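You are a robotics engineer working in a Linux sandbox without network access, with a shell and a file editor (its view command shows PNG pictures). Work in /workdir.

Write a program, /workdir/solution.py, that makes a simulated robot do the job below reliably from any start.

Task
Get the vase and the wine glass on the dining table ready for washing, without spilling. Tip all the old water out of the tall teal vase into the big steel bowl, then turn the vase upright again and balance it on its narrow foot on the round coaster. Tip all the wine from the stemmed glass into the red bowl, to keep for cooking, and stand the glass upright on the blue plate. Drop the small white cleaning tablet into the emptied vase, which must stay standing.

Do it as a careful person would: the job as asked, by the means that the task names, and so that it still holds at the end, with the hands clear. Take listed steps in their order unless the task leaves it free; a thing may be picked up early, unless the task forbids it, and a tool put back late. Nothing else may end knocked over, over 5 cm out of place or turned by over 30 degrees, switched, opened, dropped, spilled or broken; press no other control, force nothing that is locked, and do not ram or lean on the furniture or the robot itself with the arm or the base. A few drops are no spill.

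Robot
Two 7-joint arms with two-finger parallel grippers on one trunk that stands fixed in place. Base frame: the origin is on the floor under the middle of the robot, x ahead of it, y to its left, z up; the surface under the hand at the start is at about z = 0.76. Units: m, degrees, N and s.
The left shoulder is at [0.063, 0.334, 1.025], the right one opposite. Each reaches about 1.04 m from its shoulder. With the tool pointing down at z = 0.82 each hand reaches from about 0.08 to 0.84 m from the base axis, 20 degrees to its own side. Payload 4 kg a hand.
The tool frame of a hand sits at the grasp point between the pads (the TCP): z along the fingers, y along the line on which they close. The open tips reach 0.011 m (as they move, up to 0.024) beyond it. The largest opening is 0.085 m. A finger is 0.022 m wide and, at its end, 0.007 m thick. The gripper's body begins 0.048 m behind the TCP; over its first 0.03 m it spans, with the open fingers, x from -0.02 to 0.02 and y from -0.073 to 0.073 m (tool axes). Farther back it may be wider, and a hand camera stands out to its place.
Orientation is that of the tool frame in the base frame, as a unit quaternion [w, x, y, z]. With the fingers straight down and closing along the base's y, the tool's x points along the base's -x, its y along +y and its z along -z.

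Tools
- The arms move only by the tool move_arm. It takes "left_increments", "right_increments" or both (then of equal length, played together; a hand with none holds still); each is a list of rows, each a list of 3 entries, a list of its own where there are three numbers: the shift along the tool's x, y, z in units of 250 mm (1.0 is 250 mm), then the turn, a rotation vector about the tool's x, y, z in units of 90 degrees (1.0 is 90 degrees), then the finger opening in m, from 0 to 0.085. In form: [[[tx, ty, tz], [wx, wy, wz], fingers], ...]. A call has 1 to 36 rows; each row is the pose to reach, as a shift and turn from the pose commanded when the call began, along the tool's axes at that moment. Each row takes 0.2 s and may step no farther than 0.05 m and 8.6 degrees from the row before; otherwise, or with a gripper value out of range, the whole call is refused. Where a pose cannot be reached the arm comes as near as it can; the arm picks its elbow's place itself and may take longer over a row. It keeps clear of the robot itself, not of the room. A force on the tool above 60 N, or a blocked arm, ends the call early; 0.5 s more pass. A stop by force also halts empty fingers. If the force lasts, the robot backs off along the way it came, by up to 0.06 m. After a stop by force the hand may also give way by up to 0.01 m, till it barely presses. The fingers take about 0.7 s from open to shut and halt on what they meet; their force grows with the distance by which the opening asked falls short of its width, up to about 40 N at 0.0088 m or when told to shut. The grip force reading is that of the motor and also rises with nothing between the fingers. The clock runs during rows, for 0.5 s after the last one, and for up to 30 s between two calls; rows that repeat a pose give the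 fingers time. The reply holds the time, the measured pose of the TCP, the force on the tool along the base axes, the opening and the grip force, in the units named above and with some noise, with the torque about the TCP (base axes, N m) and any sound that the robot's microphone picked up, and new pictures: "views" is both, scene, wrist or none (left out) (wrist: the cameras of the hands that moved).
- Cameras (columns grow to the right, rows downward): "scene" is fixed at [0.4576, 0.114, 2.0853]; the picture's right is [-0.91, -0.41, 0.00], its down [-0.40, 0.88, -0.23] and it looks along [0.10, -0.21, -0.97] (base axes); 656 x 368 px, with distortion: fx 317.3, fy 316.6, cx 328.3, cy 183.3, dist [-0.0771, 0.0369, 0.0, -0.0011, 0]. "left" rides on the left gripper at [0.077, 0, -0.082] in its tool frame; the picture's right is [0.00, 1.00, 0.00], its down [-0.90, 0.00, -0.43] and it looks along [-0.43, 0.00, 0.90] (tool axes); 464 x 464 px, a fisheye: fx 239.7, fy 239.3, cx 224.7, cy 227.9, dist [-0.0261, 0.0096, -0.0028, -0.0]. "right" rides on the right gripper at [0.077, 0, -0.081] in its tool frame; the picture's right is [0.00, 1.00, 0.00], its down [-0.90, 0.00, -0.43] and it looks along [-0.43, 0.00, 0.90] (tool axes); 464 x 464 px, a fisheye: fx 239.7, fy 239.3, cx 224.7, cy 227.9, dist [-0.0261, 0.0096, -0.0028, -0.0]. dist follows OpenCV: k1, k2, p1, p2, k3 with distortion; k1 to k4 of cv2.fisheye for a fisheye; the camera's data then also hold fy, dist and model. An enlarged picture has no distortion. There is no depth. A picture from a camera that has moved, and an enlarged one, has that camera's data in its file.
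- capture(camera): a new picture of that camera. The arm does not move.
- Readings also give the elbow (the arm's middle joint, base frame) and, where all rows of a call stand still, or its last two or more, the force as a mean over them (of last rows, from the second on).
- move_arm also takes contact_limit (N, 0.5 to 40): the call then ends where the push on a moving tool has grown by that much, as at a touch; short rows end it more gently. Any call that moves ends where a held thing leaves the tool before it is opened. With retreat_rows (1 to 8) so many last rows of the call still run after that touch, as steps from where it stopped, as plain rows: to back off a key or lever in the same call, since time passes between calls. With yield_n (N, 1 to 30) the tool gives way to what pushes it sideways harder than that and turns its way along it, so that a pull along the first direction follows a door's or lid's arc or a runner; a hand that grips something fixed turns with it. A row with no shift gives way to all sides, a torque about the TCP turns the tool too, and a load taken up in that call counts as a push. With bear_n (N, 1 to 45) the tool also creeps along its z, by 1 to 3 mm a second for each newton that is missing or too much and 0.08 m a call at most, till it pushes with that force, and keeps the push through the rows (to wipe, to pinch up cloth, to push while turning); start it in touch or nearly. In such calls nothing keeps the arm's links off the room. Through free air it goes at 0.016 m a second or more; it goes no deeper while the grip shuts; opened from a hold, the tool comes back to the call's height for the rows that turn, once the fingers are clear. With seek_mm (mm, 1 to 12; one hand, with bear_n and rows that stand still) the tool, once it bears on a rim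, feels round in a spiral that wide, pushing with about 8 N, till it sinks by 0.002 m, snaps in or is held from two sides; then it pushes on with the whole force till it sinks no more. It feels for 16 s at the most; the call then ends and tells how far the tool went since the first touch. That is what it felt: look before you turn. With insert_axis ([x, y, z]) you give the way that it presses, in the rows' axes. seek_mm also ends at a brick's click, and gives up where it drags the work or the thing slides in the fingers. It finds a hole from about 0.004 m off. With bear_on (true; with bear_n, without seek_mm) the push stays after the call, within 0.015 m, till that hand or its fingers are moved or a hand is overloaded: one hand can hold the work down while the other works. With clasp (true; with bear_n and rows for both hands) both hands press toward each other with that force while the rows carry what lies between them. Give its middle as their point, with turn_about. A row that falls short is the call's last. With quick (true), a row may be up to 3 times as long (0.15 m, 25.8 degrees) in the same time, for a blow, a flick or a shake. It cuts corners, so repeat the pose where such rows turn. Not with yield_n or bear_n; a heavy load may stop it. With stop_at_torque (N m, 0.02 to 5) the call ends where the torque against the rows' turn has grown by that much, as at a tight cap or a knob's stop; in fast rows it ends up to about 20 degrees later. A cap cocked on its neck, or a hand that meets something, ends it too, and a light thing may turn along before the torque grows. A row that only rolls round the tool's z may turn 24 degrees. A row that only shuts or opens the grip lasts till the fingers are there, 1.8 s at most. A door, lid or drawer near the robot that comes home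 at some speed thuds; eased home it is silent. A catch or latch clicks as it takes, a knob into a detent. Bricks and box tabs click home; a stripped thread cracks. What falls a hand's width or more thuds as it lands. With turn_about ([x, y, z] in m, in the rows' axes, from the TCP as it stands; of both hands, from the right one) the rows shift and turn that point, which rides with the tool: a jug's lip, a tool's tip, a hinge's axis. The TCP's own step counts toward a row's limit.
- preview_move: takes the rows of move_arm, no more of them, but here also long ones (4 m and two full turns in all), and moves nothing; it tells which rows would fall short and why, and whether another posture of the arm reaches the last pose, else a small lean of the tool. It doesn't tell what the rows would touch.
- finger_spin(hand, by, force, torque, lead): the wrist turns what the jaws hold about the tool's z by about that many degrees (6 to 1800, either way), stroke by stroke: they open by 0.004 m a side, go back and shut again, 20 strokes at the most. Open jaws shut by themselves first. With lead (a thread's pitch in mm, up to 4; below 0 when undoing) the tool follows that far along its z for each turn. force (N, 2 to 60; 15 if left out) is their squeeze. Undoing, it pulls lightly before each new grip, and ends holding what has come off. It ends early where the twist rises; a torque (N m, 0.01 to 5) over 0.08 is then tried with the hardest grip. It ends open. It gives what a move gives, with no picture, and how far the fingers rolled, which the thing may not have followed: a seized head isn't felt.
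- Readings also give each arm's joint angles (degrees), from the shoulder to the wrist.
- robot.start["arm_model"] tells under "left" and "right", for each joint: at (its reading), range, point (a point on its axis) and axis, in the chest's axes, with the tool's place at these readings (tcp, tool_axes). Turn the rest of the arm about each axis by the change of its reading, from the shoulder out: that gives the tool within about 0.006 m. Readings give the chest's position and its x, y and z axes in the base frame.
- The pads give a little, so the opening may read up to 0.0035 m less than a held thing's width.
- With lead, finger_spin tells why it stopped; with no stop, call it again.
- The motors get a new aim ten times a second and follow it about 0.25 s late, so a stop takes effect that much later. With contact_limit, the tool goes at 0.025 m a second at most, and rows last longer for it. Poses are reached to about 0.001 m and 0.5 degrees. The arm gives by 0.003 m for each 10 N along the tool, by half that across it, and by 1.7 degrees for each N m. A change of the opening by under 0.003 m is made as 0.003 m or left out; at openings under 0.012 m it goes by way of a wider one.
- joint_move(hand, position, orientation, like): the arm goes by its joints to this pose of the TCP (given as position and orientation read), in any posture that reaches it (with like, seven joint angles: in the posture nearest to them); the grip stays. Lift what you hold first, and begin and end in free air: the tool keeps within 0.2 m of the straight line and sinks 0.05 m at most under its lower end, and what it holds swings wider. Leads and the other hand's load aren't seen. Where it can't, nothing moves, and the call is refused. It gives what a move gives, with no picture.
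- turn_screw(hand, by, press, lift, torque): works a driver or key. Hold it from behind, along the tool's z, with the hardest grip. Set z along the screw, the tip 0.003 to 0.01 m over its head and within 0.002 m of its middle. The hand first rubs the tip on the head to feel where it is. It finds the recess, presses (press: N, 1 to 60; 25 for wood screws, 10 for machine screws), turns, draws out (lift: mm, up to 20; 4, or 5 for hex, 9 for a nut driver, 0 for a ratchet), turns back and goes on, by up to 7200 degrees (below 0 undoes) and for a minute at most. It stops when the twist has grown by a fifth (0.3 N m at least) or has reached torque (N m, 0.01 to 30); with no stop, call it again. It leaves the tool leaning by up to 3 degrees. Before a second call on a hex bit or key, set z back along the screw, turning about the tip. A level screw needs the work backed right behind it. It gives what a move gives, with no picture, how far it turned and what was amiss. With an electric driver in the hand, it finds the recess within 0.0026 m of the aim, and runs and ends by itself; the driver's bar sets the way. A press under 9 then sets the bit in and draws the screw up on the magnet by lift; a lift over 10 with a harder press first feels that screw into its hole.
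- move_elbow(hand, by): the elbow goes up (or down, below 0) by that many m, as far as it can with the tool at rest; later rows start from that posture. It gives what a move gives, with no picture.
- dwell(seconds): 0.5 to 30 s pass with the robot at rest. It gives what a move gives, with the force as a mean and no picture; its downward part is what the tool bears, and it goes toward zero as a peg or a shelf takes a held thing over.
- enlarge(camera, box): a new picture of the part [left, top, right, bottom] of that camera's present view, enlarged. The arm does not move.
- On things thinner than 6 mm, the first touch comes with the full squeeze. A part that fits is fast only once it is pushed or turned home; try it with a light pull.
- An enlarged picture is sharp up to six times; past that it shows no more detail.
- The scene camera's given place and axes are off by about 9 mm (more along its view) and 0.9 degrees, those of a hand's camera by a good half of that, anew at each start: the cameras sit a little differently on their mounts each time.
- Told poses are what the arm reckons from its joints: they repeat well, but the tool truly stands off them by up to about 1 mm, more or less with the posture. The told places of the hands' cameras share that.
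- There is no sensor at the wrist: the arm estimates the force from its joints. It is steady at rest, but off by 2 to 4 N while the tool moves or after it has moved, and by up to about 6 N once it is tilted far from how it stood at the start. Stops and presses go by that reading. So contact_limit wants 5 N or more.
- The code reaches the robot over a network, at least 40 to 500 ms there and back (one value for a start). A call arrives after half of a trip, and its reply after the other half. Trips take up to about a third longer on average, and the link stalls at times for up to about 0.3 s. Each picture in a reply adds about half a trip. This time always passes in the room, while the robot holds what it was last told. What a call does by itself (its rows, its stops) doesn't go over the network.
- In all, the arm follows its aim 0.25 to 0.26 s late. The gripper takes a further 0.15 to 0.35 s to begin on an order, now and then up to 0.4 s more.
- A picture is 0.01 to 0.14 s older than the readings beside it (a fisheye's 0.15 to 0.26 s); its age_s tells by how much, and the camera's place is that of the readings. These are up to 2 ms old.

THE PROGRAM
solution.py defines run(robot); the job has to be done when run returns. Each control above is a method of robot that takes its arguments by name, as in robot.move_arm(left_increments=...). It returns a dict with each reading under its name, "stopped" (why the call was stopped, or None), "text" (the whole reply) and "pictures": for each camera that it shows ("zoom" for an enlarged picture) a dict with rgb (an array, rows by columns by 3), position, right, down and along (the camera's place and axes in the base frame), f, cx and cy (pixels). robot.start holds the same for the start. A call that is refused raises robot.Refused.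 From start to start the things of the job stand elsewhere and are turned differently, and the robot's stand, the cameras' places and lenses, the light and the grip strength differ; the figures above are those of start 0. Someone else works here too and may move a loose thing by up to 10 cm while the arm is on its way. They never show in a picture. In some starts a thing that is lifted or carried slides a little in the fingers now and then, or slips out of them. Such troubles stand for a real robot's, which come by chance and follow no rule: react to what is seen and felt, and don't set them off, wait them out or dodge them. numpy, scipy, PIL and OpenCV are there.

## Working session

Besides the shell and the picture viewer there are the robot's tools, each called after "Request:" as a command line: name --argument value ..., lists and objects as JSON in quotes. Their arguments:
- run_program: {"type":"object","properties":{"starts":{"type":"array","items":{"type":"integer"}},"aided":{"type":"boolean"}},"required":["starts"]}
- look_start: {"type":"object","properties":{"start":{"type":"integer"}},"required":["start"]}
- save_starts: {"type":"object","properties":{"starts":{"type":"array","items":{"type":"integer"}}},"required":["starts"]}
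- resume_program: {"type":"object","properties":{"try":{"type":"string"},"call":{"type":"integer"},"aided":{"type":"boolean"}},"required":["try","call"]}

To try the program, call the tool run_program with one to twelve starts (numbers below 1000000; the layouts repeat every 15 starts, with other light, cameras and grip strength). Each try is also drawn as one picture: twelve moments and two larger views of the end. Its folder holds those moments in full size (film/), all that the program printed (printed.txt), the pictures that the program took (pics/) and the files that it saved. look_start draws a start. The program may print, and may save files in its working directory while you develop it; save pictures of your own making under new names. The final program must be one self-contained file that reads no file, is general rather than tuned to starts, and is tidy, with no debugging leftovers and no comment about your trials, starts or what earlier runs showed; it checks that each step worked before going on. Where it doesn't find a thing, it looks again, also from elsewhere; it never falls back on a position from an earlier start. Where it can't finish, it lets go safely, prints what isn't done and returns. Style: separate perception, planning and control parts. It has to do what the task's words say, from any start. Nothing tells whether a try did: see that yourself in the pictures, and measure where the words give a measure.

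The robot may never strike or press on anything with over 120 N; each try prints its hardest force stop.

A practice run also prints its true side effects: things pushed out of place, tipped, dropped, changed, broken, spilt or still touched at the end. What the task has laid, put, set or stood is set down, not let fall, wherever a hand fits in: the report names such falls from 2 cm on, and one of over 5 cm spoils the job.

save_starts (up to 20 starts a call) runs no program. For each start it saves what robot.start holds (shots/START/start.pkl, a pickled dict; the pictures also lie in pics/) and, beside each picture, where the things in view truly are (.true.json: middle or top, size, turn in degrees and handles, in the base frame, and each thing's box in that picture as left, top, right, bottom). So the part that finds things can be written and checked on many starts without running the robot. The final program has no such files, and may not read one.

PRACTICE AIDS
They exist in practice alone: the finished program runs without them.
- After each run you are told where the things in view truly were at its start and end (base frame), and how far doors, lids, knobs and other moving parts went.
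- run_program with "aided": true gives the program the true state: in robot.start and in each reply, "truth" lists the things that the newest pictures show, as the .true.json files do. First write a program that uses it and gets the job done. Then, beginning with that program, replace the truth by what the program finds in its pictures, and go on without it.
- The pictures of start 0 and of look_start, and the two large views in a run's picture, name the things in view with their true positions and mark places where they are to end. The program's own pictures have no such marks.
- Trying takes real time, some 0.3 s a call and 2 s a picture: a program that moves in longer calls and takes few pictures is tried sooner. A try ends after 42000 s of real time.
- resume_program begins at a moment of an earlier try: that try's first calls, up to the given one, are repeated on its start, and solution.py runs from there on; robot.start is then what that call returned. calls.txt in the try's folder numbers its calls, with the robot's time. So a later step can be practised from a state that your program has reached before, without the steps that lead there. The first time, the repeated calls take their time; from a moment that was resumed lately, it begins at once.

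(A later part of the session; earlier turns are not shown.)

```bash
cd /workdir && cat src/c_kin.py src/d_plan.py
```

```text
# ======================================================================================
# Planning
# ======================================================================================

# Spheres (x, y, z, radius) in the tool frame that cover the wrist, the gripper and its camera.
HAND_SPHERES = np.array([
    (0, 0, -0.31, 0.052), (0, 0, -0.26, 0.045), (0, 0, -0.21, 0.043), (0, 0, -0.16, 0.043),
    (0, 0, -0.115, 0.043), (-0.035, 0, -0.098, 0.027), (0.08, 0, -0.095, 0.022),
    (0.06, 0.028, -0.148, 0.028), (0.06, -0.028, -0.148, 0.028), (0, 0, -0.072, 0.027),
    (0, 0.048, -0.068, 0.027), (0, -0.048, -0.068, 0.027)])
NO_FINGERS = np.zeros((0, 4))
SHUT_FINGERS = np.array([(0, 0, 0.01, 0.016), (0, 0, -0.025, 0.027)])
OPEN_FINGERS = np.array([(0, side * y, z, radius) for side in (1, -1)
                         for y, z, radius in ((0.048, -0.002, 0.016), (0.056, -0.035, 0.021))])
# Those of an arm's spheres that cover the upper arm and the forearm.
LINKS = slice(9)
# Degrees that the last joint gains at its limit because the elbow then swings along.
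ELBOW_RELIEF = np.array([0, 0, 0, 0, 0, 0, 7])


class Kinematics:
    """One arm, whose joints turn about z, y, z, y, z, y, z when it stands straight up."""

    def __init__(self, start, hand):
        model = start["arm_model"][hand]
        frame = shift(*start["chest position"])
        frame[:3, :3] = np.transpose(start["chest axes"])
        points, self.signs = [], []
        for reading, point, axis in zip(model["at"], model["point"], model["axis"]):
            points.append(transform(frame, [point])[0])
            self.signs.append(np.sign(sum(frame[:3, :3] @ axis)))
            undo = np.eye(4)
            undo[:3, :3] = Rotation.from_rotvec(-reading * np.array(axis), degrees=True).as_matrix()
            frame = frame @ shift(*point) @ undo @ shift(*-np.array(point))
        tool = shift(*model["tcp"])
        tool[:3, :3] = Rotation.from_matrix(np.transpose(model["tool_axes"])).as_matrix()
        self.tool = shift(*-points[-1]) @ frame @ tool
        self.links = np.diff(points, axis=0, prepend=np.zeros((1, 3)))
        self.shoulder = np.append(points[0][:2], points[1][2])
        self.upper_arm, self.forearm = points[3][2] - points[1][2], points[5][2] - points[3][2]
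        self.low, self.high = np.transpose(model["range"])

    def forward(self, joints):
        """The tool's pose, and each joint's place and axis, for joint angles (..., 7)."""
        frame, points, axes = np.eye(4), [], []
        for i, name in enumerate("zyzyzyz"):
            frame = frame @ shift(*self.links[i]) @ turn(name, self.signs[i] * joints[..., i])
            points.append(frame[..., :3, 3])
            axes.append(self.signs[i] * frame[..., :3, "xyz".index(name)])
        return frame @ self.tool, np.stack(points, -2), np.stack(axes, -2)

    def posture(self, poses, bend):
        """Rough joint angles with the elbow on top and the wrist bent up (-1) or down (1)."""
        wrist = poses[..., :3, 3] - WRIST_BACK * poses[..., :3, 2] - self.shoulder
        a, b, span = self.upper_arm, self.forearm, np.linalg.norm(wrist, axis=-1)
        elbow = np.arccos(np.clip((span ** 2 - a * a - b * b) / (2 * a * b), -1, 1))
        lean = np.arccos(wrist[..., 2] / span) - np.arctan2(b * np.sin(elbow), a + b * np.cos(elbow))
        swing = np.arctan2(wrist[..., 1], wrist[..., 0])
        forearm = turn("y", -np.degrees(lean + elbow)) @ turn("z", -np.degrees(swing))
        rest = (forearm @ poses)[..., :3, :3] @ self.tool[:3, :3].T
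        angles = (swing, lean, np.zeros_like(lean), elbow,
                  np.arctan2(bend * rest[..., 1, 2], bend * rest[..., 0, 2]),
                  bend * np.arccos(np.clip(rest[..., 2, 2], -1, 1)),
                  np.arctan2(bend * rest[..., 2, 1], -bend * rest[..., 2, 0]))
        return np.degrees(np.stack(angles, -1)) * self.signs

    def follow(self, joints, paths, rounds=4):
        """The joint angles along paths (n, steps, 4, 4), each joint moving as little as it can."""
        joints = np.broadcast_to(joints, (len(paths), 7))
        track = []
        for goal in np.swapaxes(paths, 0, 1):
            for _ in range(rounds):
                pose, points, axes = self.forward(joints)
                twist = np.cross(pose[:, :3, :3], goal[:, :3, :3], axis=1).sum(-1) / 2
                error = np.hstack([goal[:, :3, 3] - pose[:, :3, 3], twist])[..., None]
                effect = np.concatenate([np.cross(axes, pose[:, None, :3, 3] - points), axes], -1)
                normal = np.swapaxes(effect, 1, 2) @ effect + 1e-4 * np.eye(6)
                step = np.degrees(effect @ np.linalg.solve(normal, error))[..., 0]
                joints = joints + step / np.maximum(1, abs(step).max(1, keepdims=True) / 15)
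            track.append(joints)
        return np.stack(track, 1)

    def margin(self, joints):
        """Degrees to the nearest joint limit, to a stretched elbow or to a straight wrist."""
        to_limit = (np.minimum(joints - self.low, self.high - joints) + ELBOW_RELIEF).min(-1)
        return np.minimum(to_limit, np.minimum(joints[..., 3] - 20, abs(joints[..., 5]) - 5))

    def spheres(self, joints, fingers):
        """Spheres that cover the arm from the middle of the upper arm to the fingertips."""
        pose, points, _ = self.forward(joints)
        shoulder, elbow, wrist = (points[..., i, None, :] for i in (1, 3, 5))
        centres = np.concatenate([
            shoulder + (elbow - shoulder) * np.linspace(0.4, 1, 5)[:, None],
            elbow + (wrist - elbow) * np.linspace(0.2, 0.8, 4)[:, None]], -2)
        links = np.concatenate([centres, np.full(centres.shape[:-1] + (1,), 0.055)], -1)
        return np.concatenate([links, hand_spheres(pose, fingers)], -2)


def place_spheres(poses, spheres):
    centres = transform(poses, spheres[:, :3])
    return np.concatenate([centres, np.broadcast_to(spheres[:, 3:], centres.shape[:-1] + (1,))], -1)


def hand_spheres(poses, fingers):
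    return place_spheres(poses, np.vstack([HAND_SPHERES, fingers]))


# Upright cylinders (x, y, radius, top): the table, the robot's mast, and the borders of the
# working area, beyond which chairs and other things stand.
SURROUNDINGS = [(0.7, 0, 5.0, TABLE_Z), (-0.08, 0, 0.05, 2.0),
                (5.96, 0, 5.0, 1.05), (0.8, 1.64, 1.0, 1.0), (0.8, -1.82, 1.0, 1.0)]
STANDOFF = 0.085
BACK_OFF = 0.065
HOVER = 0.06
TRAVEL_Z = TABLE_Z + 0.42
CEILING_Z = 1.64
SUPPORT_HEIGHT = 0.06
TIP_REACH = 0.023
HELPER_BACK = shift(-0.03, 0, -0.08)
SHORTLIST = 8


@dataclass(frozen=True)
class Chore:
    """How a vessel is held and emptied, and where it ends."""
    vessel: Shape
    bowl: Shape
    stand: Shape
    grip_height: float
    grip_depth: float
    squeeze: float
    pitches: tuple
    full_tilt: float
    two_handed: bool
    leeway: float


WATER = Chore(VASE, STEEL_BOWL, COASTER, grip_height=0.274, grip_depth=0.002,
              squeeze=0.02, pitches=(0,), full_tilt=120, two_handed=True, leeway=0.012)
WINE = Chore(GLASS, RED_BOWL, PLATE, grip_height=0.121, grip_depth=0.0,
             squeeze=0.007, pitches=(0, 14), full_tilt=125, two_handed=False, leeway=0.025)


class Hold:
    """A hand on a vessel: tool is its pose in a frame under the foot, with x up along the axis."""

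    def __init__(self, hand, chore, pitch):
        self.hand, self.chore = hand, chore
        self.tool = shift(chore.grip_height, 0, chore.grip_depth) @ turn("y", -pitch)

    @property
    def load(self):
        """Spheres in the tool frame that cover the vessel."""
        return place_spheres(np.linalg.inv(self.tool), vessel_spheres(self.chore.vessel))


@dataclass
class Pour:
    """A vessel's poses at a series of tilts, and the hands' poses in the vessel's frame."""
    tilts: np.ndarray
    vessel: np.ndarray
    tools: dict

    def start(self, hand):
        return self.vessel[0] @ self.tools[hand]

    def tilt_at(self, hand, pose):
        return self.tilts[np.argmin([pose_gap(pose, step)[1] for step in self.vessel @ self.tools[hand]])]

    def paths(self, first, last):
        """The hands' paths from one tilt to another."""
        i, j = (np.argmin(abs(self.tilts - tilt)) for tilt in (first, last))
        steps = np.linspace(i, j, max(2, abs(i - j) + 1)).round().astype(int)
        return {hand: self.vessel[steps] @ tool for hand, tool in self.tools.items()}


@dataclass
class Carry:
    """A loaded hand's path, the joint angles at its end, and its merit with what is to follow."""
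    path: np.ndarray
    joints: np.ndarray
    merit: float


def vessel_spheres(shape):
    """Rings of points on a vessel's wall, in its own frame."""
    height, angle = grid(np.linspace(0, shape.height, 6), np.radians(np.arange(0, 360, 45)))
    radius = shape.radius(height)
    return np.column_stack([height, radius * np.cos(angle), radius * np.sin(angle),
                            np.full(len(height), 0.004)])


def offsets(spheres, cylinders):
    """How far each sphere's centre is outside each cylinder's wall, and above its top."""
    beside = np.linalg.norm(spheres[..., None, :2] - cylinders[:, :2], axis=-1) - cylinders[:, 2]
    return beside, spheres[..., None, 2] - cylinders[:, 3]


def clearance(spheres, cylinders):
    beside, above = offsets(spheres, cylinders)
    distance = np.where((beside > 0) & (above > 0), np.hypot(beside, above), np.maximum(beside, above))
    return (distance - spheres[..., None, 3]).min((-1, -2))


def rise_needed(spheres, cylinders, gap):
    """How far the spheres must be raised together to pass over the cylinders by that gap."""
    beside, above = offsets(spheres, cylinders)
    room = (spheres[..., None, 3] + gap) ** 2 - np.maximum(beside, 0) ** 2
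    return np.where(room > 0, np.sqrt(abs(room)) - above, -np.inf).max((-1, -2))


def separation(a, b):
    distance = np.linalg.norm(a[..., :, None, :3] - b[..., None, :, :3], axis=-1)
    return (distance - a[..., :, None, 3] - b[..., None, :, 3]).min((-1, -2))


def merit(joint_margin, free_space, arms_apart=1.0):
    """Above 0 where a motion is possible; about 1 where it is comfortable in every respect."""
    terms = np.broadcast_arrays((joint_margin - 3) / 17, free_space / 0.04, (arms_apart - 0.01) / 0.05)
    return np.tanh(np.min(terms, 0) * 1.5) + 0.05 * np.tanh(np.array(terms) / 2).mean(0) - 0.05


def best_carry(carries, sequels):
    """The carry that is best together with the merit of its sequel, and its index."""
    merits = np.array([[carry.merit for carry in carries], sequels])
    merits = 0.8 * merits.min(0) + 0.2 * merits.mean(0)
    best = np.argmax(merits)
    return Carry(carries[best].path, carries[best].joints, merits[best]), best


def straight(start, goal, steps):
    return np.array([blend(start, goal, share) for share in np.linspace(0, 1, steps)])


def at_height(pose, z):
    return shift(0, 0, z - pose[..., 2, 3]) @ pose


def rest_pose(hand):
    """Where a hand waits: out of the other's way, with a clear view of the table."""
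    return heading(0.42, 0.45 * outward(hand) - 0.04, TABLE_Z + 0.53, -25 * outward(hand), 52)


class Planner:
    """Chooses poses and paths from the places of the things and the arms' joint angles."""

    def __init__(self, start, places, joints):
        self.arms = {hand: Kinematics(start, hand) for hand in HANDS}
        self.places = places
        self.joints = joints

    def obstacles(self, without=None):
        things = [(*place[:2, 3], shape.widest, place[2, 3] + shape.height + 0.004)
                  for shape, place in self.places.items() if shape is not without]
        pedestals = [(*arm.shoulder[:2], 0.05, arm.shoulder[2]) for arm in self.arms.values()]
        return np.array(things + pedestals + SURROUNDINGS)

    def rate(self, hand, track, without, fingers=OPEN_FINGERS, parts=slice(None)):
        """The merit of each of a batch of joint tracks, while the other arm is at rest."""
        arm, idle = self.arms[hand], self.arms[other(hand)]
        spheres = arm.spheres(track, fingers)
        apart = separation(spheres, idle.spheres(idle.posture(rest_pose(other(hand)), 1), OPEN_FINGERS))
        room = clearance(spheres[..., parts, :], self.obstacles(without))
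        return merit(arm.margin(track).min(-1), room.min(-1), apart.min(-1))

    def rate_poses(self, hand, poses, without, bend=-1, fingers=OPEN_FINGERS):
        return self.rate(hand, self.arms[hand].posture(poses, bend), without, fingers)

    def above(self, hand, pose, bend):
        """Joint angles, well within their limits, that put the hand high over a pose."""
        arm = self.arms[hand]
        raised = at_height(pose, max(pose[2, 3], TRAVEL_Z))
        joints = arm.posture(raised, bend)
        if arm.margin(joints) > 5:
            joints = arm.follow(joints, raised[None, None])[0, 0]
        joints[3] = max(joints[3], 25)
        joints[5] = bend * max(abs(joints[5]), 15)
        return np.clip(joints, arm.low + 5, arm.high - 5)

    def joint_route(self, hand, goal):
        """Postures to pass through to the goal, clear of the things and of the other arm."""
        arm, start = self.arms[hand], self.joints(hand)
        swing, lean, elbow = grid((0, -20, 20), (0, -10, -20, -30, 10), (0, 15, 30, -15))
        detours = np.zeros((len(lean), 7))
        detours[:, [0, 1, 3]] = np.column_stack([swing, lean, elbow])
        shares = np.linspace(0, 1, 21)[1:-1, None]
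        tracks = start + (goal - start) * shares + detours[:, None] * (1 - abs(2 * shares - 1))
        spheres = arm.spheres(tracks, OPEN_FINGERS)
        idle = self.arms[other(hand)].spheres(self.joints(other(hand)), OPEN_FINGERS)
        room = np.min([clearance(spheres, self.obstacles()), separation(spheres, idle),
                       CEILING_Z + 0.05 - (spheres[..., 2] + spheres[..., 3]).max(-1)], (0, 2))
        middles = (start + goal) / 2 + detours
        room[(middles[:, 3] > arm.high[3] - 5) | (middles[:, 3] < 20)] = -1
        best = np.argmax(np.minimum(room, 0.05) - 1e-4 * abs(detours).sum(1))
        return [middles[best], goal] if detours[best].any() else [goal]

    def carries(self, hold, joints, goals):
        """For each goal, the best way there: up, round the shoulder over the things, and down."""
        arm, vessel = self.arms[hold.hand], hold.chore.vessel
        start, shoulder = arm.forward(joints)[0], shift(*arm.shoulder)
        bulge, lift = grid((0, 0.08, 0.16, -0.08), (0, 0.08, 0.16))
        shares = np.linspace(0, 1, 21)
        bulges = shift(np.outer(bulge, np.sin(np.pi * shares)))
        arcs = []
        for goal in goals:
            wrists = np.linalg.inv(shoulder) @ [start, goal] @ shift(z=-WRIST_BACK)
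            swings = np.degrees(np.arctan2(wrists[:, 1, 3], wrists[:, 0, 3]))
            local = [blend(*turn("z", -swings) @ wrists, share) for share in shares]
            arc = shoulder @ turn("z", np.linspace(*swings, len(shares))) @ bulges @ local
            arcs.append(at_height(arc @ shift(z=WRIST_BACK), max(start[2, 3], goal[2, 3])))
        spheres = hand_spheres(np.array(arcs), np.vstack([OPEN_FINGERS, hold.load]))
        rise = np.maximum(0, rise_needed(spheres, self.obstacles(vessel), 0.03).max(-1)) + lift
        arcs = shift(z=rise)[:, :, None] @ arcs
        paths = np.array([[np.concatenate([straight(start, arc[0], 5), arc, straight(arc[-1], goal, 5)])
                           for arc in variants] for goal, variants in zip(goals, arcs)])
        tracks = arm.follow(joints, np.concatenate(paths), rounds=2).reshape(*paths.shape[:3], 7)
        merits = self.rate(hold.hand, tracks, vessel, parts=LINKS) - 0.3 * abs(bulge) - 0.8 * rise
        return [Carry(paths[i, j], tracks[i, j, -1], merits[i, j] + 0.3) for i, j in enumerate(merits.argmax(1))]

    def side_poses(self, hold, place, stand_back):
        """Tool poses on the vessel standing at a place, best first, with their merits."""
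        poses = heading(*place[:3, 3], np.arange(-140, 141, 5)) @ hold.tool
        back = poses @ shift(z=-stand_back)
        stages = np.stack([poses, back, shift(z=0.12) @ poses, shift(z=0.06) @ back], 1)
        merits = self.rate_poses(hold.hand, stages, hold.chore.vessel)
        order = np.argsort(-merits)
        return poses[order], merits[order]

    def approach(self, hold):
        """Poses that lead from above, by way of the vessel's side, to the grip."""
        vessel = hold.chore.vessel
        grip = self.side_poses(hold, self.places[vessel], STANDOFF)[0][0]
        stages = grip @ shift(z=np.array([-STANDOFF, -0.05, 0, 0]))
        return [at_height(stages[0], self.places[vessel][2, 3] + vessel.height + 0.07), *stages]

    def on_stand(self, chore):
        return self.places[chore.stand] @ shift(z=chore.stand.floor)

    def free_spot(self, vessel, near):
        """The nearest place on the table with room for the vessel."""
        x, y = grid(np.arange(0.38, 0.76, 0.02), np.arange(-0.5, 0.4, 0.02))
        spots = np.column_stack([x, y, np.full((len(x), 2), (TABLE_Z, vessel.widest))])
        cylinders = self.obstacles(vessel)
        room = clearance(spots[:, None], cylinders[cylinders[:, 3] > TABLE_Z])
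        best = np.argmax(10 * np.minimum(room, 0.06) - np.hypot(x - near[0, 3], y - near[1, 3]))
        return shift(x[best], y[best], TABLE_Z)

    def lookouts(self, hand, place, bend):
        """Poses from which a free hand's camera sees a place, each from another side."""
        yaw, dip = grid(np.arange(-120, 121, 40), (55, 75, 95))
        poses = (heading(*place[:3, 3], yaw, dip) @ shift(z=-0.46 / np.sin(np.radians(dip)))
                 @ turn("y", 15))
        arm, busy = self.arms[hand], self.arms[other(hand)]
        joints = arm.posture(poses, bend)
        spheres = arm.spheres(joints, OPEN_FINGERS)
        merits = merit(arm.margin(joints), clearance(spheres, self.obstacles()),
                       separation(spheres, busy.spheres(self.joints(other(hand)), OPEN_FINGERS)) - 0.03)
        sides = np.arange(0, len(poses), 3) + merits.reshape(-1, 3).argmax(1)
        return [poses[i] for i in sorted(sides, key=lambda i: -merits[i])[:3] if merits[i] > 0.2]

    def choose_hold(self, chore, emptied):
        """The hand and the slant of the grip that suit all the steps which are still to come."""
        def worth(hold):
            grips, grip_merits = self.side_poses(hold, self.places[chore.vessel], STANDOFF)
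            joints, merits = self.arms[hold.hand].posture(grips[0], -1), [grip_merits[0]]
            if not emptied:
                carry = self.pour(hold, joints)[0]
                joints, merits = carry.joints, merits + [carry.merit]
            merits.append(self.carry_over(hold, joints, self.on_stand(chore)).merit)
            return min(merits) + 0.1 * sum(merits)
        return max((Hold(hand, chore, pitch) for hand in HANDS for pitch in chore.pitches), key=worth)

    def carry_over(self, hold, joints, place):
        """The way that brings the vessel a little above the place where it is to stand."""
        poses = self.side_poses(hold, place, BACK_OFF)[0][:SHORTLIST]
        carries = self.carries(hold, joints, shift(z=HOVER) @ poses)
        endings = np.stack([poses, poses @ shift(z=-BACK_OFF)], 1)
        tracks = self.arms[hold.hand].follow([carry.joints for carry in carries], endings)
        return best_carry(carries, self.rate(hold.hand, tracks, hold.chore.vessel))[0]

    def pour_poses(self, hold, tilts, yaw, side, short, skew):
        """The vessel tipping sideways over the bowl, as low as it can, and the hands on it.

        One hand turns the vessel about its lip. A heavy vessel turns about the other hand's shut
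        fingers instead, which lie across under its body and bear most of its weight.
        """
        chore, vessel = hold.chore, hold.chore.vessel
        tools = {hold.hand: hold.tool @ shift(np.zeros_like(side))}
        pivot_height, pivot_out = vessel.height, vessel.rim
        if chore.two_handed:
            pivot_height, pivot_out = SUPPORT_HEIGHT, vessel.radius(SUPPORT_HEIGHT) + FINGER_HALF_WIDTH
            tools[other(hold.hand)] = (shift(pivot_height, side * pivot_out) @ turn("y", 180 - skew)
                                       @ turn("z", -90 * side) @ shift(z=0.001))
        pivot = (heading(*self.places[chore.bowl][:2, 3], 0, yaw)
                 @ shift(y=-side * (vessel.height - pivot_height + short)))
        poses = (pivot[:, None] @ turn("z", side[:, None] * tilts)
                 @ shift(-pivot_height, -side * pivot_out)[:, None])
        spheres = [place_spheres(poses, vessel_spheres(vessel))]
        for hand, tool in tools.items():
            fingers = OPEN_FINGERS if hand == hold.hand else SHUT_FINGERS
            spheres.append(hand_spheres(poses @ tool[:, None], fingers))
        heights = rise_needed(np.concatenate(spheres, -2), self.obstacles(vessel), 0.022)
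        if chore.two_handed:
            waiting = hand_spheres(poses[:, 0] @ tools[other(hold.hand)] @ HELPER_BACK, SHUT_FINGERS)
            heights[:, 0] = np.maximum(heights[:, 0], rise_needed(waiting, self.obstacles(vessel), 0.025))
        return poses, heights, tools

    def rate_pours(self, hold, options, joints=None):
        """The merits of ways of pouring: easy on the arms, and low over the bowl."""
        chore, tilts = hold.chore, np.linspace(0, hold.chore.full_tilt, 7)
        poses, heights, tools = self.pour_poses(hold, tilts, *options)
        poses = shift(z=heights) @ poses
        arm, paths = self.arms[hold.hand], poses @ hold.tool
        track = arm.follow(arm.posture(paths[:, 0], -1) if joints is None else joints, paths)
        if chore.two_handed:
            helper, paths = self.arms[other(hold.hand)], poses @ tools[other(hold.hand)][:, None]
            paths = np.concatenate([paths[:, :1] @ HELPER_BACK, paths], 1)
            helping = helper.follow(helper.posture(paths[:, 0], -1), paths)
            bodies = arm.spheres(track, OPEN_FINGERS), helper.spheres(helping[:, 1:], SHUT_FINGERS)
            links = np.concatenate([body[..., LINKS, :] for body in bodies], -2)
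            merits = merit(np.minimum(arm.margin(track).min(1), helper.margin(helping).min(1)),
                           clearance(links, self.obstacles(chore.vessel)).min(1), separation(*bodies).min(1))
        else:
            merits = self.rate(hold.hand, track, chore.vessel, parts=LINKS)
        mouth = (poses[:, -3:] @ shift(chore.vessel.height))[..., 2, 3].mean(1)
        fall = mouth - TABLE_Z - chore.bowl.height
        return np.where(merits > 0, merits * np.exp(-3 * (fall - 0.08) - options[2]), merits)

    def pour(self, hold, joints):
        """The best way of pouring, and the way to its beginning."""
        chore = hold.chore
        short, skews = np.array([0.2, 0.35]) * chore.bowl.rim, (-12, 0, 12) if chore.two_handed else (0,)
        options = np.array(grid(np.arange(-120, 121, 10), (1, -1), short, skews))
        options = options[:, np.argsort(-self.rate_pours(hold, options))[:SHORTLIST]]
        tilts = np.linspace(0, chore.full_tilt, 61)
        poses, heights, tools = self.pour_poses(hold, tilts, *options)
        heights = ndimage.gaussian_filter1d(ndimage.maximum_filter1d(heights, 7), 2.5, mode="nearest")
        poses = shift(z=heights) @ poses
        carries = self.carries(hold, joints, poses[:, 0] @ hold.tool)
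        carry, best = best_carry(carries, self.rate_pours(hold, options, [carry.joints for carry in carries]))
        return carry, Pour(tilts, poses[best], {hand: tool[best] for hand, tool in tools.items()})

    def tablet_approach(self):
        """The hand for the tablet, poses that lead to the grip, and the width between the pads."""
        quarter, pitch = grid(np.arange(4), (90, 80, 70, 60, 50))
        tips = 0.003 + FINGER_HALF_WIDTH * np.cos(np.radians(pitch))
        grips = self.places[TABLET] @ heading(0, 0, tips, 90 * quarter, pitch) @ shift(z=-TIP_REACH)
        stages = grips[:, None] @ shift(z=np.array([-0.08, -0.03, 0, 0]))
        checked = np.concatenate([stages, shift(z=np.array([0.08, 0.16])) @ stages[:, :1]], 1)
        options = []
        for hand in HANDS:
            merits = self.rate_poses(hand, checked, TABLET, 1, NO_FINGERS)
            merits *= np.where(merits > 0, 1 - (90 - pitch) / 200 - 0.08 * (quarter % 2), 1)
            best = np.argmax(merits)
            options.append((min(merits[best], self.tablet_drop(hand)[1]),
                            hand, stages[best], TABLET_SIZE[1 - quarter[best] % 2]))
        return max(options, key=lambda option: option[0])[1:]

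    def tablet_drop(self, hand):
        """Poses that bring the fingertips just over the vase's mouth, and their merit."""
        yaw, pitch = grid(np.arange(-90, 91, 15), (90, 75, 60, 45, 30))
        tips = VASE.height + 0.01 + 0.015 * np.cos(np.radians(pitch))
        poses = self.places[VASE] @ heading(0, 0, tips, yaw, pitch) @ shift(z=0.004 - TIP_REACH)
        stages = shift(z=np.array([0.07, 0, 0])) @ poses[:, None]
        merits = self.rate_poses(hand, stages, None, 1, NO_FINGERS)
        best = np.argmax(merits - (90 - pitch) / 300 - abs(yaw) / 2000)
        return stages[best], merits[best]
```

```bash
cd /workdir && cat src/e_rig.py src/f_job.py
```

```text
# ======================================================================================
# Control
# ======================================================================================

# Speeds as (metres, degrees) per row.
FREE = (0.035, 7.0)
CARRY = (0.02, 4.0)
CAREFUL = (0.008, 2.0)
FEEL = (0.002, 1.0)
MAX_ROWS = 36
DRY_TILT = 50
TRIES = 5


class Lost(Failed):
    """The held thing has left the fingers."""


class Refused(Failed):
    """The robot would not begin a move."""


class Stopped(Failed):
    """A move has ended early, on a touch."""


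class Rig:
    """The robot's calls in terms of poses, and its latest readings."""

    def __init__(self, robot):
        self.robot = robot
        self.readings = robot.start
        self.fingers = {hand: OPEN for hand in HANDS}

    def read(self, hand, name):
        return np.array(self.readings[f"{hand}_{name}"])

    def joints(self, hand):
        return self.read(hand, "joint angles")

    def pose(self, hand):
        return tool_pose(self.readings, hand)

    def twist(self, hand):
        """The torque on the tool about the line of its fingers."""
        return self.read(hand, "wrist_torque") @ self.pose(hand)[:3, 2]

    def call(self, name, **arguments):
        """Makes a call that moves or waits, and raises if it did not run to its end."""
        try:
            self.readings = getattr(self.robot, name)(**arguments)
        except self.robot.Refused as refusal:
            raise Refused(f"{name} was refused: {refusal}") from refusal
        stopped = self.readings["stopped"]
        if stopped:
            raise (Lost if "left the tool" in stopped else Stopped)(stopped)

    def wait(self, seconds):
        self.call("dwell", seconds=seconds)

    def send(self, steps, **options):
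        """Plays rows; steps holds each hand's poses relative to its present aim."""
        for hand, poses in steps.items():
            options[f"{hand}_increments"] = [
                [(pose[:3, 3] / 0.25).tolist(), (rotation_between(np.eye(4), pose) / 90).tolist(),
                 self.fingers[hand]] for pose in poses]
        self.call("move_arm", **options)

    def follow(self, paths, speed, **options):
        """Moves one hand, or both in step, along paths that begin where the hands are."""
        gaps = [[pose_gap(a, b) for a, b in zip(path, path[1:])] for path in paths.values()]
        clock = np.append(0, np.cumsum((np.array(gaps) / speed).max((0, 2)) + 1e-6))

        def pose_at(path, moment):
            index = min(np.interp(moment, clock, np.arange(len(clock))), len(clock) - 1 - 1e-9)
            return blend(path[int(index)], path[int(index) + 1], index % 1)

        marks = np.linspace(0, clock[-1], 2 + int(clock[-1] / (MAX_ROWS - 4)))
        for begin, end in zip(marks, marks[1:]):
            count = np.arange(1, np.ceil(end - begin) + 4)
            paces = np.minimum(np.minimum(count, count[::-1]), 4)
            moments = begin + (end - begin) * np.cumsum(paces) / paces.sum()
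            self.send({hand: np.linalg.inv(pose_at(path, begin)) @ [pose_at(path, m) for m in moments]
                       for hand, path in paths.items()}, **options)
            for hand, path in paths.items():
                distance, angle = pose_gap(self.pose(hand), pose_at(path, end))
                if distance > 0.015 or angle > 5:
                    raise Failed(f"the {hand} hand fell short by {distance:.3f} m and {angle:.0f} degrees")

    def move(self, hand, goal, speed, **options):
        self.follow({hand: [self.pose(hand), goal]}, speed, **options)

    def feel(self, hand, goal):
        """Moves slowly towards the goal until the hand pushes on something; tells whether it did."""
        try:
            self.move(hand, goal, FEEL, contact_limit=6)
        except Stopped:
            return True
        return False

    def grip(self, hand, opening):
        """Sets the fingers, waits until they rest, and returns their opening."""
        self.fingers[hand] = float(opening)
        self.send({hand: [np.eye(4)] * 3})
        return float(self.read(hand, "opening"))

    def swing(self, hand, arm, goal, splits=3):
        """Goes to a posture by the joints; a swing that the robot refuses is made in pieces."""
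        start, pose = self.joints(hand), arm.forward(goal)[0]
        orientation = np.roll(Rotation.from_matrix(pose[:3, :3]).as_quat(), 1)
        try:
            self.call("joint_move", hand=hand, position=pose[:3, 3].tolist(),
                      orientation=orientation.tolist(), like=goal.tolist())
        except Refused:
            if splits:
                self.swing(hand, arm, (start + goal) / 2, splits - 1)
                self.swing(hand, arm, goal, splits - 1)
            else:
                self.follow({hand: arm.forward(np.linspace(start, goal, 6))[0]}, FREE)


class Moved(Failed):
    """A thing is no longer where the plan has it."""


class Job:
    """The steps of the job, each one checked before the next begins."""

    def __init__(self, robot):
        self.rig, self.eyes = Rig(robot), Eyes(robot)
        self.places = {}
        self.planner = Planner(robot.start, self.places, self.rig.joints)
        self.first_views = self.eyes.views_of(robot.start)
        self.hold = None
        self.emptied = set()
        self.tablet_in_hand = None
        self.tablet_dropped = False

    # ----- looking -----

    def notice(self, views, shapes):
        """Updates the places of the things that the views show, and returns those things."""
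        seen = set()
        for shape in shapes:
            if self.hold and shape is self.hold.chore.vessel:
                self.measure_hold(views)
            elif shape is not TABLET or not (self.tablet_in_hand or self.tablet_dropped):
                place = self.eyes.find(shape, views, self.places)
                if place is not None:
                    self.places[shape] = place
                    seen.add(shape)
        return seen

    def measure_hold(self, views):
        """Follows how the held vessel sits in the fingers."""
        hold, upright = self.hold, heading(0, 0, 0, 0)
        tool = self.rig.pose(hold.hand)
        pose = self.eyes.track(hold.chore.vessel, views, tool @ np.linalg.inv(upright @ hold.tool))
        hold.tool = np.linalg.inv(pose @ upright) @ tool
        self.places[hold.chore.vessel] = shift(*pose[:3, 3])

    def look(self, *needed):
        """Looks over the table, and from other sides as well until the needed things are seen."""
        missing = set(needed) - self.notice(self.eyes.capture(CAMERAS), THINGS)
        for hand in HANDS:
            if not missing or hand in (self.tablet_in_hand, self.hold and self.hold.hand):
                continue
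            aim = self.places.get(next(iter(missing)), shift(0.55, 0.2 * outward(hand), TABLE_Z))
            for pose in self.planner.lookouts(hand, aim, self.bend(hand)):
                if missing:
                    self.travel(hand, pose, self.bend(hand))
                    missing -= self.notice(self.eyes.capture(CAMERAS), THINGS)
            self.park(hand)
        if missing:
            raise Failed("found no " + " and no ".join(shape.name for shape in missing))

    def stays_put(self, shape):
        """Looks again, and tells whether the thing is still about where it was."""
        before = self.places[shape]
        self.look(shape)
        return pose_gap(before, self.places[shape])[0] < 0.015

    def survey(self):
        """Turns the hands to the table, and calibrates the cameras on what they see meanwhile."""
        views = self.first_views
        for share in (0.5, 1):
            for hand in HANDS:
                start, goal = self.rig.joints(hand), self.planner.above(hand, rest_pose(hand), 1)
                self.rig.swing(hand, self.planner.arms[hand], start + share * (goal - start))
            views += self.eyes.capture(CAMERAS if share == 1 else HANDS)
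        self.eyes.calibrate(views)
        self.notice(views, THINGS)

    # ----- moving -----

    def bend(self, hand):
        return 1 if self.rig.joints(hand)[5] > 0 else -1

    def travel(self, hand, goal, bend):
        """Rises over everything on the table, swings across, and comes down to the goal."""
        arm, pose = self.planner.arms[hand], self.rig.pose(hand)
        if pose[2, 3] < TRAVEL_Z - 0.02:
            self.rig.move(hand, arm.forward(self.planner.above(hand, pose, self.bend(hand)))[0], FREE)
        for joints in self.planner.joint_route(hand, self.planner.above(hand, goal, bend)):
            self.rig.swing(hand, arm, joints)
        if pose_gap(self.rig.pose(hand), goal)[0] > 0.005:
            self.rig.move(hand, goal, FREE)

    def park(self, hand):
        if pose_gap(self.rig.pose(hand), rest_pose(hand))[0] > 0.02:
            self.travel(hand, rest_pose(hand), self.bend(hand))
        if self.rig.fingers[hand] < OPEN:
            self.rig.grip(hand, OPEN)

    def close_in(self, hand, shape, stages, bend):
        """Goes through poses that lead to a thing, correcting each by a new look at it."""
        planned = self.places[shape]
        self.park(other(hand))
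        self.travel(hand, stages[0], bend)
        way_back = []
        try:
            for stage in stages[1:]:
                way_back.insert(0, self.rig.pose(hand))
                seen = self.notice(self.eyes.capture([hand] if way_back[1:] else HANDS), [shape])
                distance, angle = pose_gap(planned, self.places[shape])
                if not seen or distance > 0.015 or angle > 15:
                    raise Moved(f"the {shape.name} is not where it was")
                goal = self.places[shape] @ np.linalg.inv(planned) @ stage
                self.rig.move(hand, goal, CAREFUL, contact_limit=10)
        except Failed:
            self.rig.follow({hand: [self.rig.pose(hand), *way_back]}, CAREFUL)
            raise

    # ----- the vase and the glass -----

    def pick_up(self, chore):
        hold = self.planner.choose_hold(chore, chore in self.emptied)
        self.close_in(hold.hand, chore.vessel, self.planner.approach(hold), -1)
        width = 2 * chore.vessel.radius(chore.grip_height)
        if abs(self.rig.grip(hold.hand, width - chore.squeeze) - width) > 0.006:
            self.let_go(hold.hand)
            raise Failed(f"the fingers missed the {chore.vessel.name}")
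        self.hold = hold
        self.rig.move(hold.hand, shift(z=0.02) @ self.rig.pose(hold.hand), CAREFUL)

    def let_go(self, hand):
        self.hold = None
        self.rig.grip(hand, OPEN)
        self.rig.move(hand, self.rig.pose(hand) @ shift(z=-BACK_OFF), CAREFUL)

    def carry(self, path):
        self.rig.follow({self.hold.hand: path}, CARRY)
        self.rig.move(self.hold.hand, path[-1], CAREFUL)

    def bring_to_bowl(self):
        """Carries the vessel to where the pour begins, and returns that pour."""
        hold = self.hold
        self.look(hold.chore.bowl)
        for _ in range(TRIES):
            carry, pour = self.planner.pour(hold, self.rig.joints(hold.hand))
            self.carry(carry.path)
            if self.stays_put(hold.chore.bowl):
                return pour
        raise Moved(f"the {hold.chore.bowl.name} keeps moving")

    def lay_fingers_on(self, helper, pose):
        """Closes in on the vessel's side until the holding hand feels the push."""
        twists = []
        for gap in (0.006, 0.001, -0.001, -0.003, -0.005, -0.008):
            self.rig.move(helper, pose @ shift(-gap), CAREFUL)
            self.rig.wait(0.5)
            twists.append(self.rig.twist(self.hold.hand))
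            if abs(twists[-1] - twists[0]) > 0.12:
                return
        raise Failed("the supporting fingers did not meet the vase")

    def tip_out(self, pour):
        """Tips the vessel slowly while it runs, lets it drip off, and turns it upright again."""
        hand, chore = self.hold.hand, self.hold.chore
        planned = self.places[chore.bowl]
        try:
            self.rig.follow(pour.paths(0, DRY_TILT), CARRY)
            self.notice(self.eyes.capture([hand, "scene"]), [chore.bowl, chore.vessel])
            if pose_gap(planned, self.places[chore.bowl])[0] > 0.025:
                raise Moved(f"the {chore.bowl.name} is not where it was")
            self.rig.follow(pour.paths(DRY_TILT, chore.full_tilt), CAREFUL)
            self.rig.wait(4)
            self.emptied.add(chore)
        except Lost:
            self.hold = None
            raise
        finally:
            self.rig.follow(pour.paths(pour.tilt_at(hand, self.rig.pose(hand)), 0), CARRY)

    def empty(self):
        pour = self.bring_to_bowl()
        if not self.hold.chore.two_handed:
            self.tip_out(pour)
            return
        helper = other(self.hold.hand)
        on_vase = pour.start(helper)
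        beside, back = on_vase @ shift(-0.025), on_vase @ HELPER_BACK
        self.rig.grip(helper, 0)
        self.travel(helper, back, -1)
        try:
            self.rig.move(helper, beside, CARRY)
            self.lay_fingers_on(helper, on_vase)
            self.tip_out(pour)
        finally:
            self.rig.follow({helper: [self.rig.pose(helper), beside, back]}, CARRY)
            self.park(helper)

    def carry_over(self, place):
        self.carry(self.planner.carry_over(self.hold, self.rig.joints(self.hold.hand), place).path)

    def set_down(self, place):
        """Lowers the vessel, held upright, until its foot bears on the place, and lets go."""
        hand = self.hold.hand
        facing = (self.rig.pose(hand) @ np.linalg.inv(self.hold.tool))[:2, 2]
        goal = heading(*place[:3, 3], np.degrees(np.arctan2(facing[1], facing[0]))) @ self.hold.tool
        self.rig.move(hand, shift(z=0.025) @ goal, CAREFUL)
        for _ in range(2):
            if not self.rig.feel(hand, shift(z=-0.012) @ goal):
                raise Failed("the foot met nothing")
            if self.rig.pose(hand)[2, 3] < goal[2, 3] + 0.005:
                break
        self.places[self.hold.chore.vessel] = place
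        self.let_go(hand)

    def put_on_stand(self):
        chore = self.hold.chore
        self.look(chore.stand)
        for _ in range(TRIES):
            self.carry_over(self.planner.on_stand(chore))
            if self.stays_put(chore.stand):
                self.set_down(self.planner.on_stand(chore))
                return
        raise Moved(f"the {chore.stand.name} keeps moving")

    def is_done(self, chore):
        return chore in self.emptied and not self.hold and pose_gap(
            self.places[chore.vessel], self.planner.on_stand(chore))[0] < chore.leeway

    def do_chore(self, chore):
        """Empties a vessel and stands it in its place, as far as that is still to do."""
        if not {chore.vessel, chore.bowl, chore.stand} <= set(self.places):
            self.look(chore.vessel, chore.bowl, chore.stand)
        self.pick_up(chore)
        hand = self.hold.hand
        if chore not in self.emptied:
            self.empty()
        self.put_on_stand()
        self.look(chore.vessel)
        if not self.is_done(chore):
            raise Failed(f"the {chore.vessel.name} is not on the {chore.stand.name}")

    # ----- the tablet -----

    def pick_tablet(self):
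        hand, stages, width = self.planner.tablet_approach()
        self.rig.grip(hand, width + 0.026)
        self.close_in(hand, TABLET, stages, 1)
        if abs(self.rig.grip(hand, width - 0.006) - width) > 0.004:
            self.rig.grip(hand, width + 0.026)
            raise Failed("the fingers missed the tablet")
        self.tablet_in_hand = hand
        self.rig.move(hand, stages[0], CARRY)

    def do_tablet(self):
        if not self.tablet_in_hand:
            self.look(TABLET, VASE)
            self.pick_tablet()
        hand = self.tablet_in_hand
        stages = self.planner.tablet_drop(hand)[0]
        self.close_in(hand, VASE, stages, 1)
        if self.rig.read(hand, "opening") < self.rig.fingers[hand] + 0.002:
            raise Lost("the tablet has left the fingers")
        self.rig.grip(hand, self.rig.fingers[hand] + 0.02)
        self.tablet_in_hand = None
        self.tablet_dropped = True
        self.rig.move(hand, shift(z=0.04) @ self.rig.pose(hand), CAREFUL)
        self.rig.grip(hand, OPEN)
        pose = self.rig.pose(hand)
        lens = pose @ shift(0.077, 0, -0.082)
        self.rig.move(hand, shift(*(self.places[VASE] - lens)[:2, 3]) @ pose, CARRY)
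        self.notice(self.eyes.capture([hand]), [VASE])

    # ----- the whole job -----

    def recover(self, failure):
        """Sets down what is held, clears the view and looks at how things stand."""
        if isinstance(failure, Lost):
            for hand in HANDS:
                self.rig.grip(hand, OPEN)
            self.hold = self.tablet_in_hand = None
        if self.hold:
            spot = self.planner.free_spot(self.hold.chore.vessel, self.rig.pose(self.hold.hand))
            self.carry_over(spot)
            self.set_down(spot)
        if not isinstance(failure, Moved):
            for hand in HANDS:
                if hand != self.tablet_in_hand:
                    self.park(hand)
        self.look()

    def attempt(self, step, *arguments):
        for _ in range(TRIES):
            try:
                return step(*arguments)
            except Failed as failure:
                print(f"Starting this step again: {failure}")
                self.recover(failure)

    def run(self):
        self.survey()
        self.attempt(self.do_chore, WATER)
        self.attempt(self.do_chore, WINE)
        for hand in HANDS:
            self.park(hand)
        self.attempt(self.do_tablet)
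        for hand in HANDS:
            self.park(hand)
        self.look()


def run(robot):
    Job(robot).run()
```

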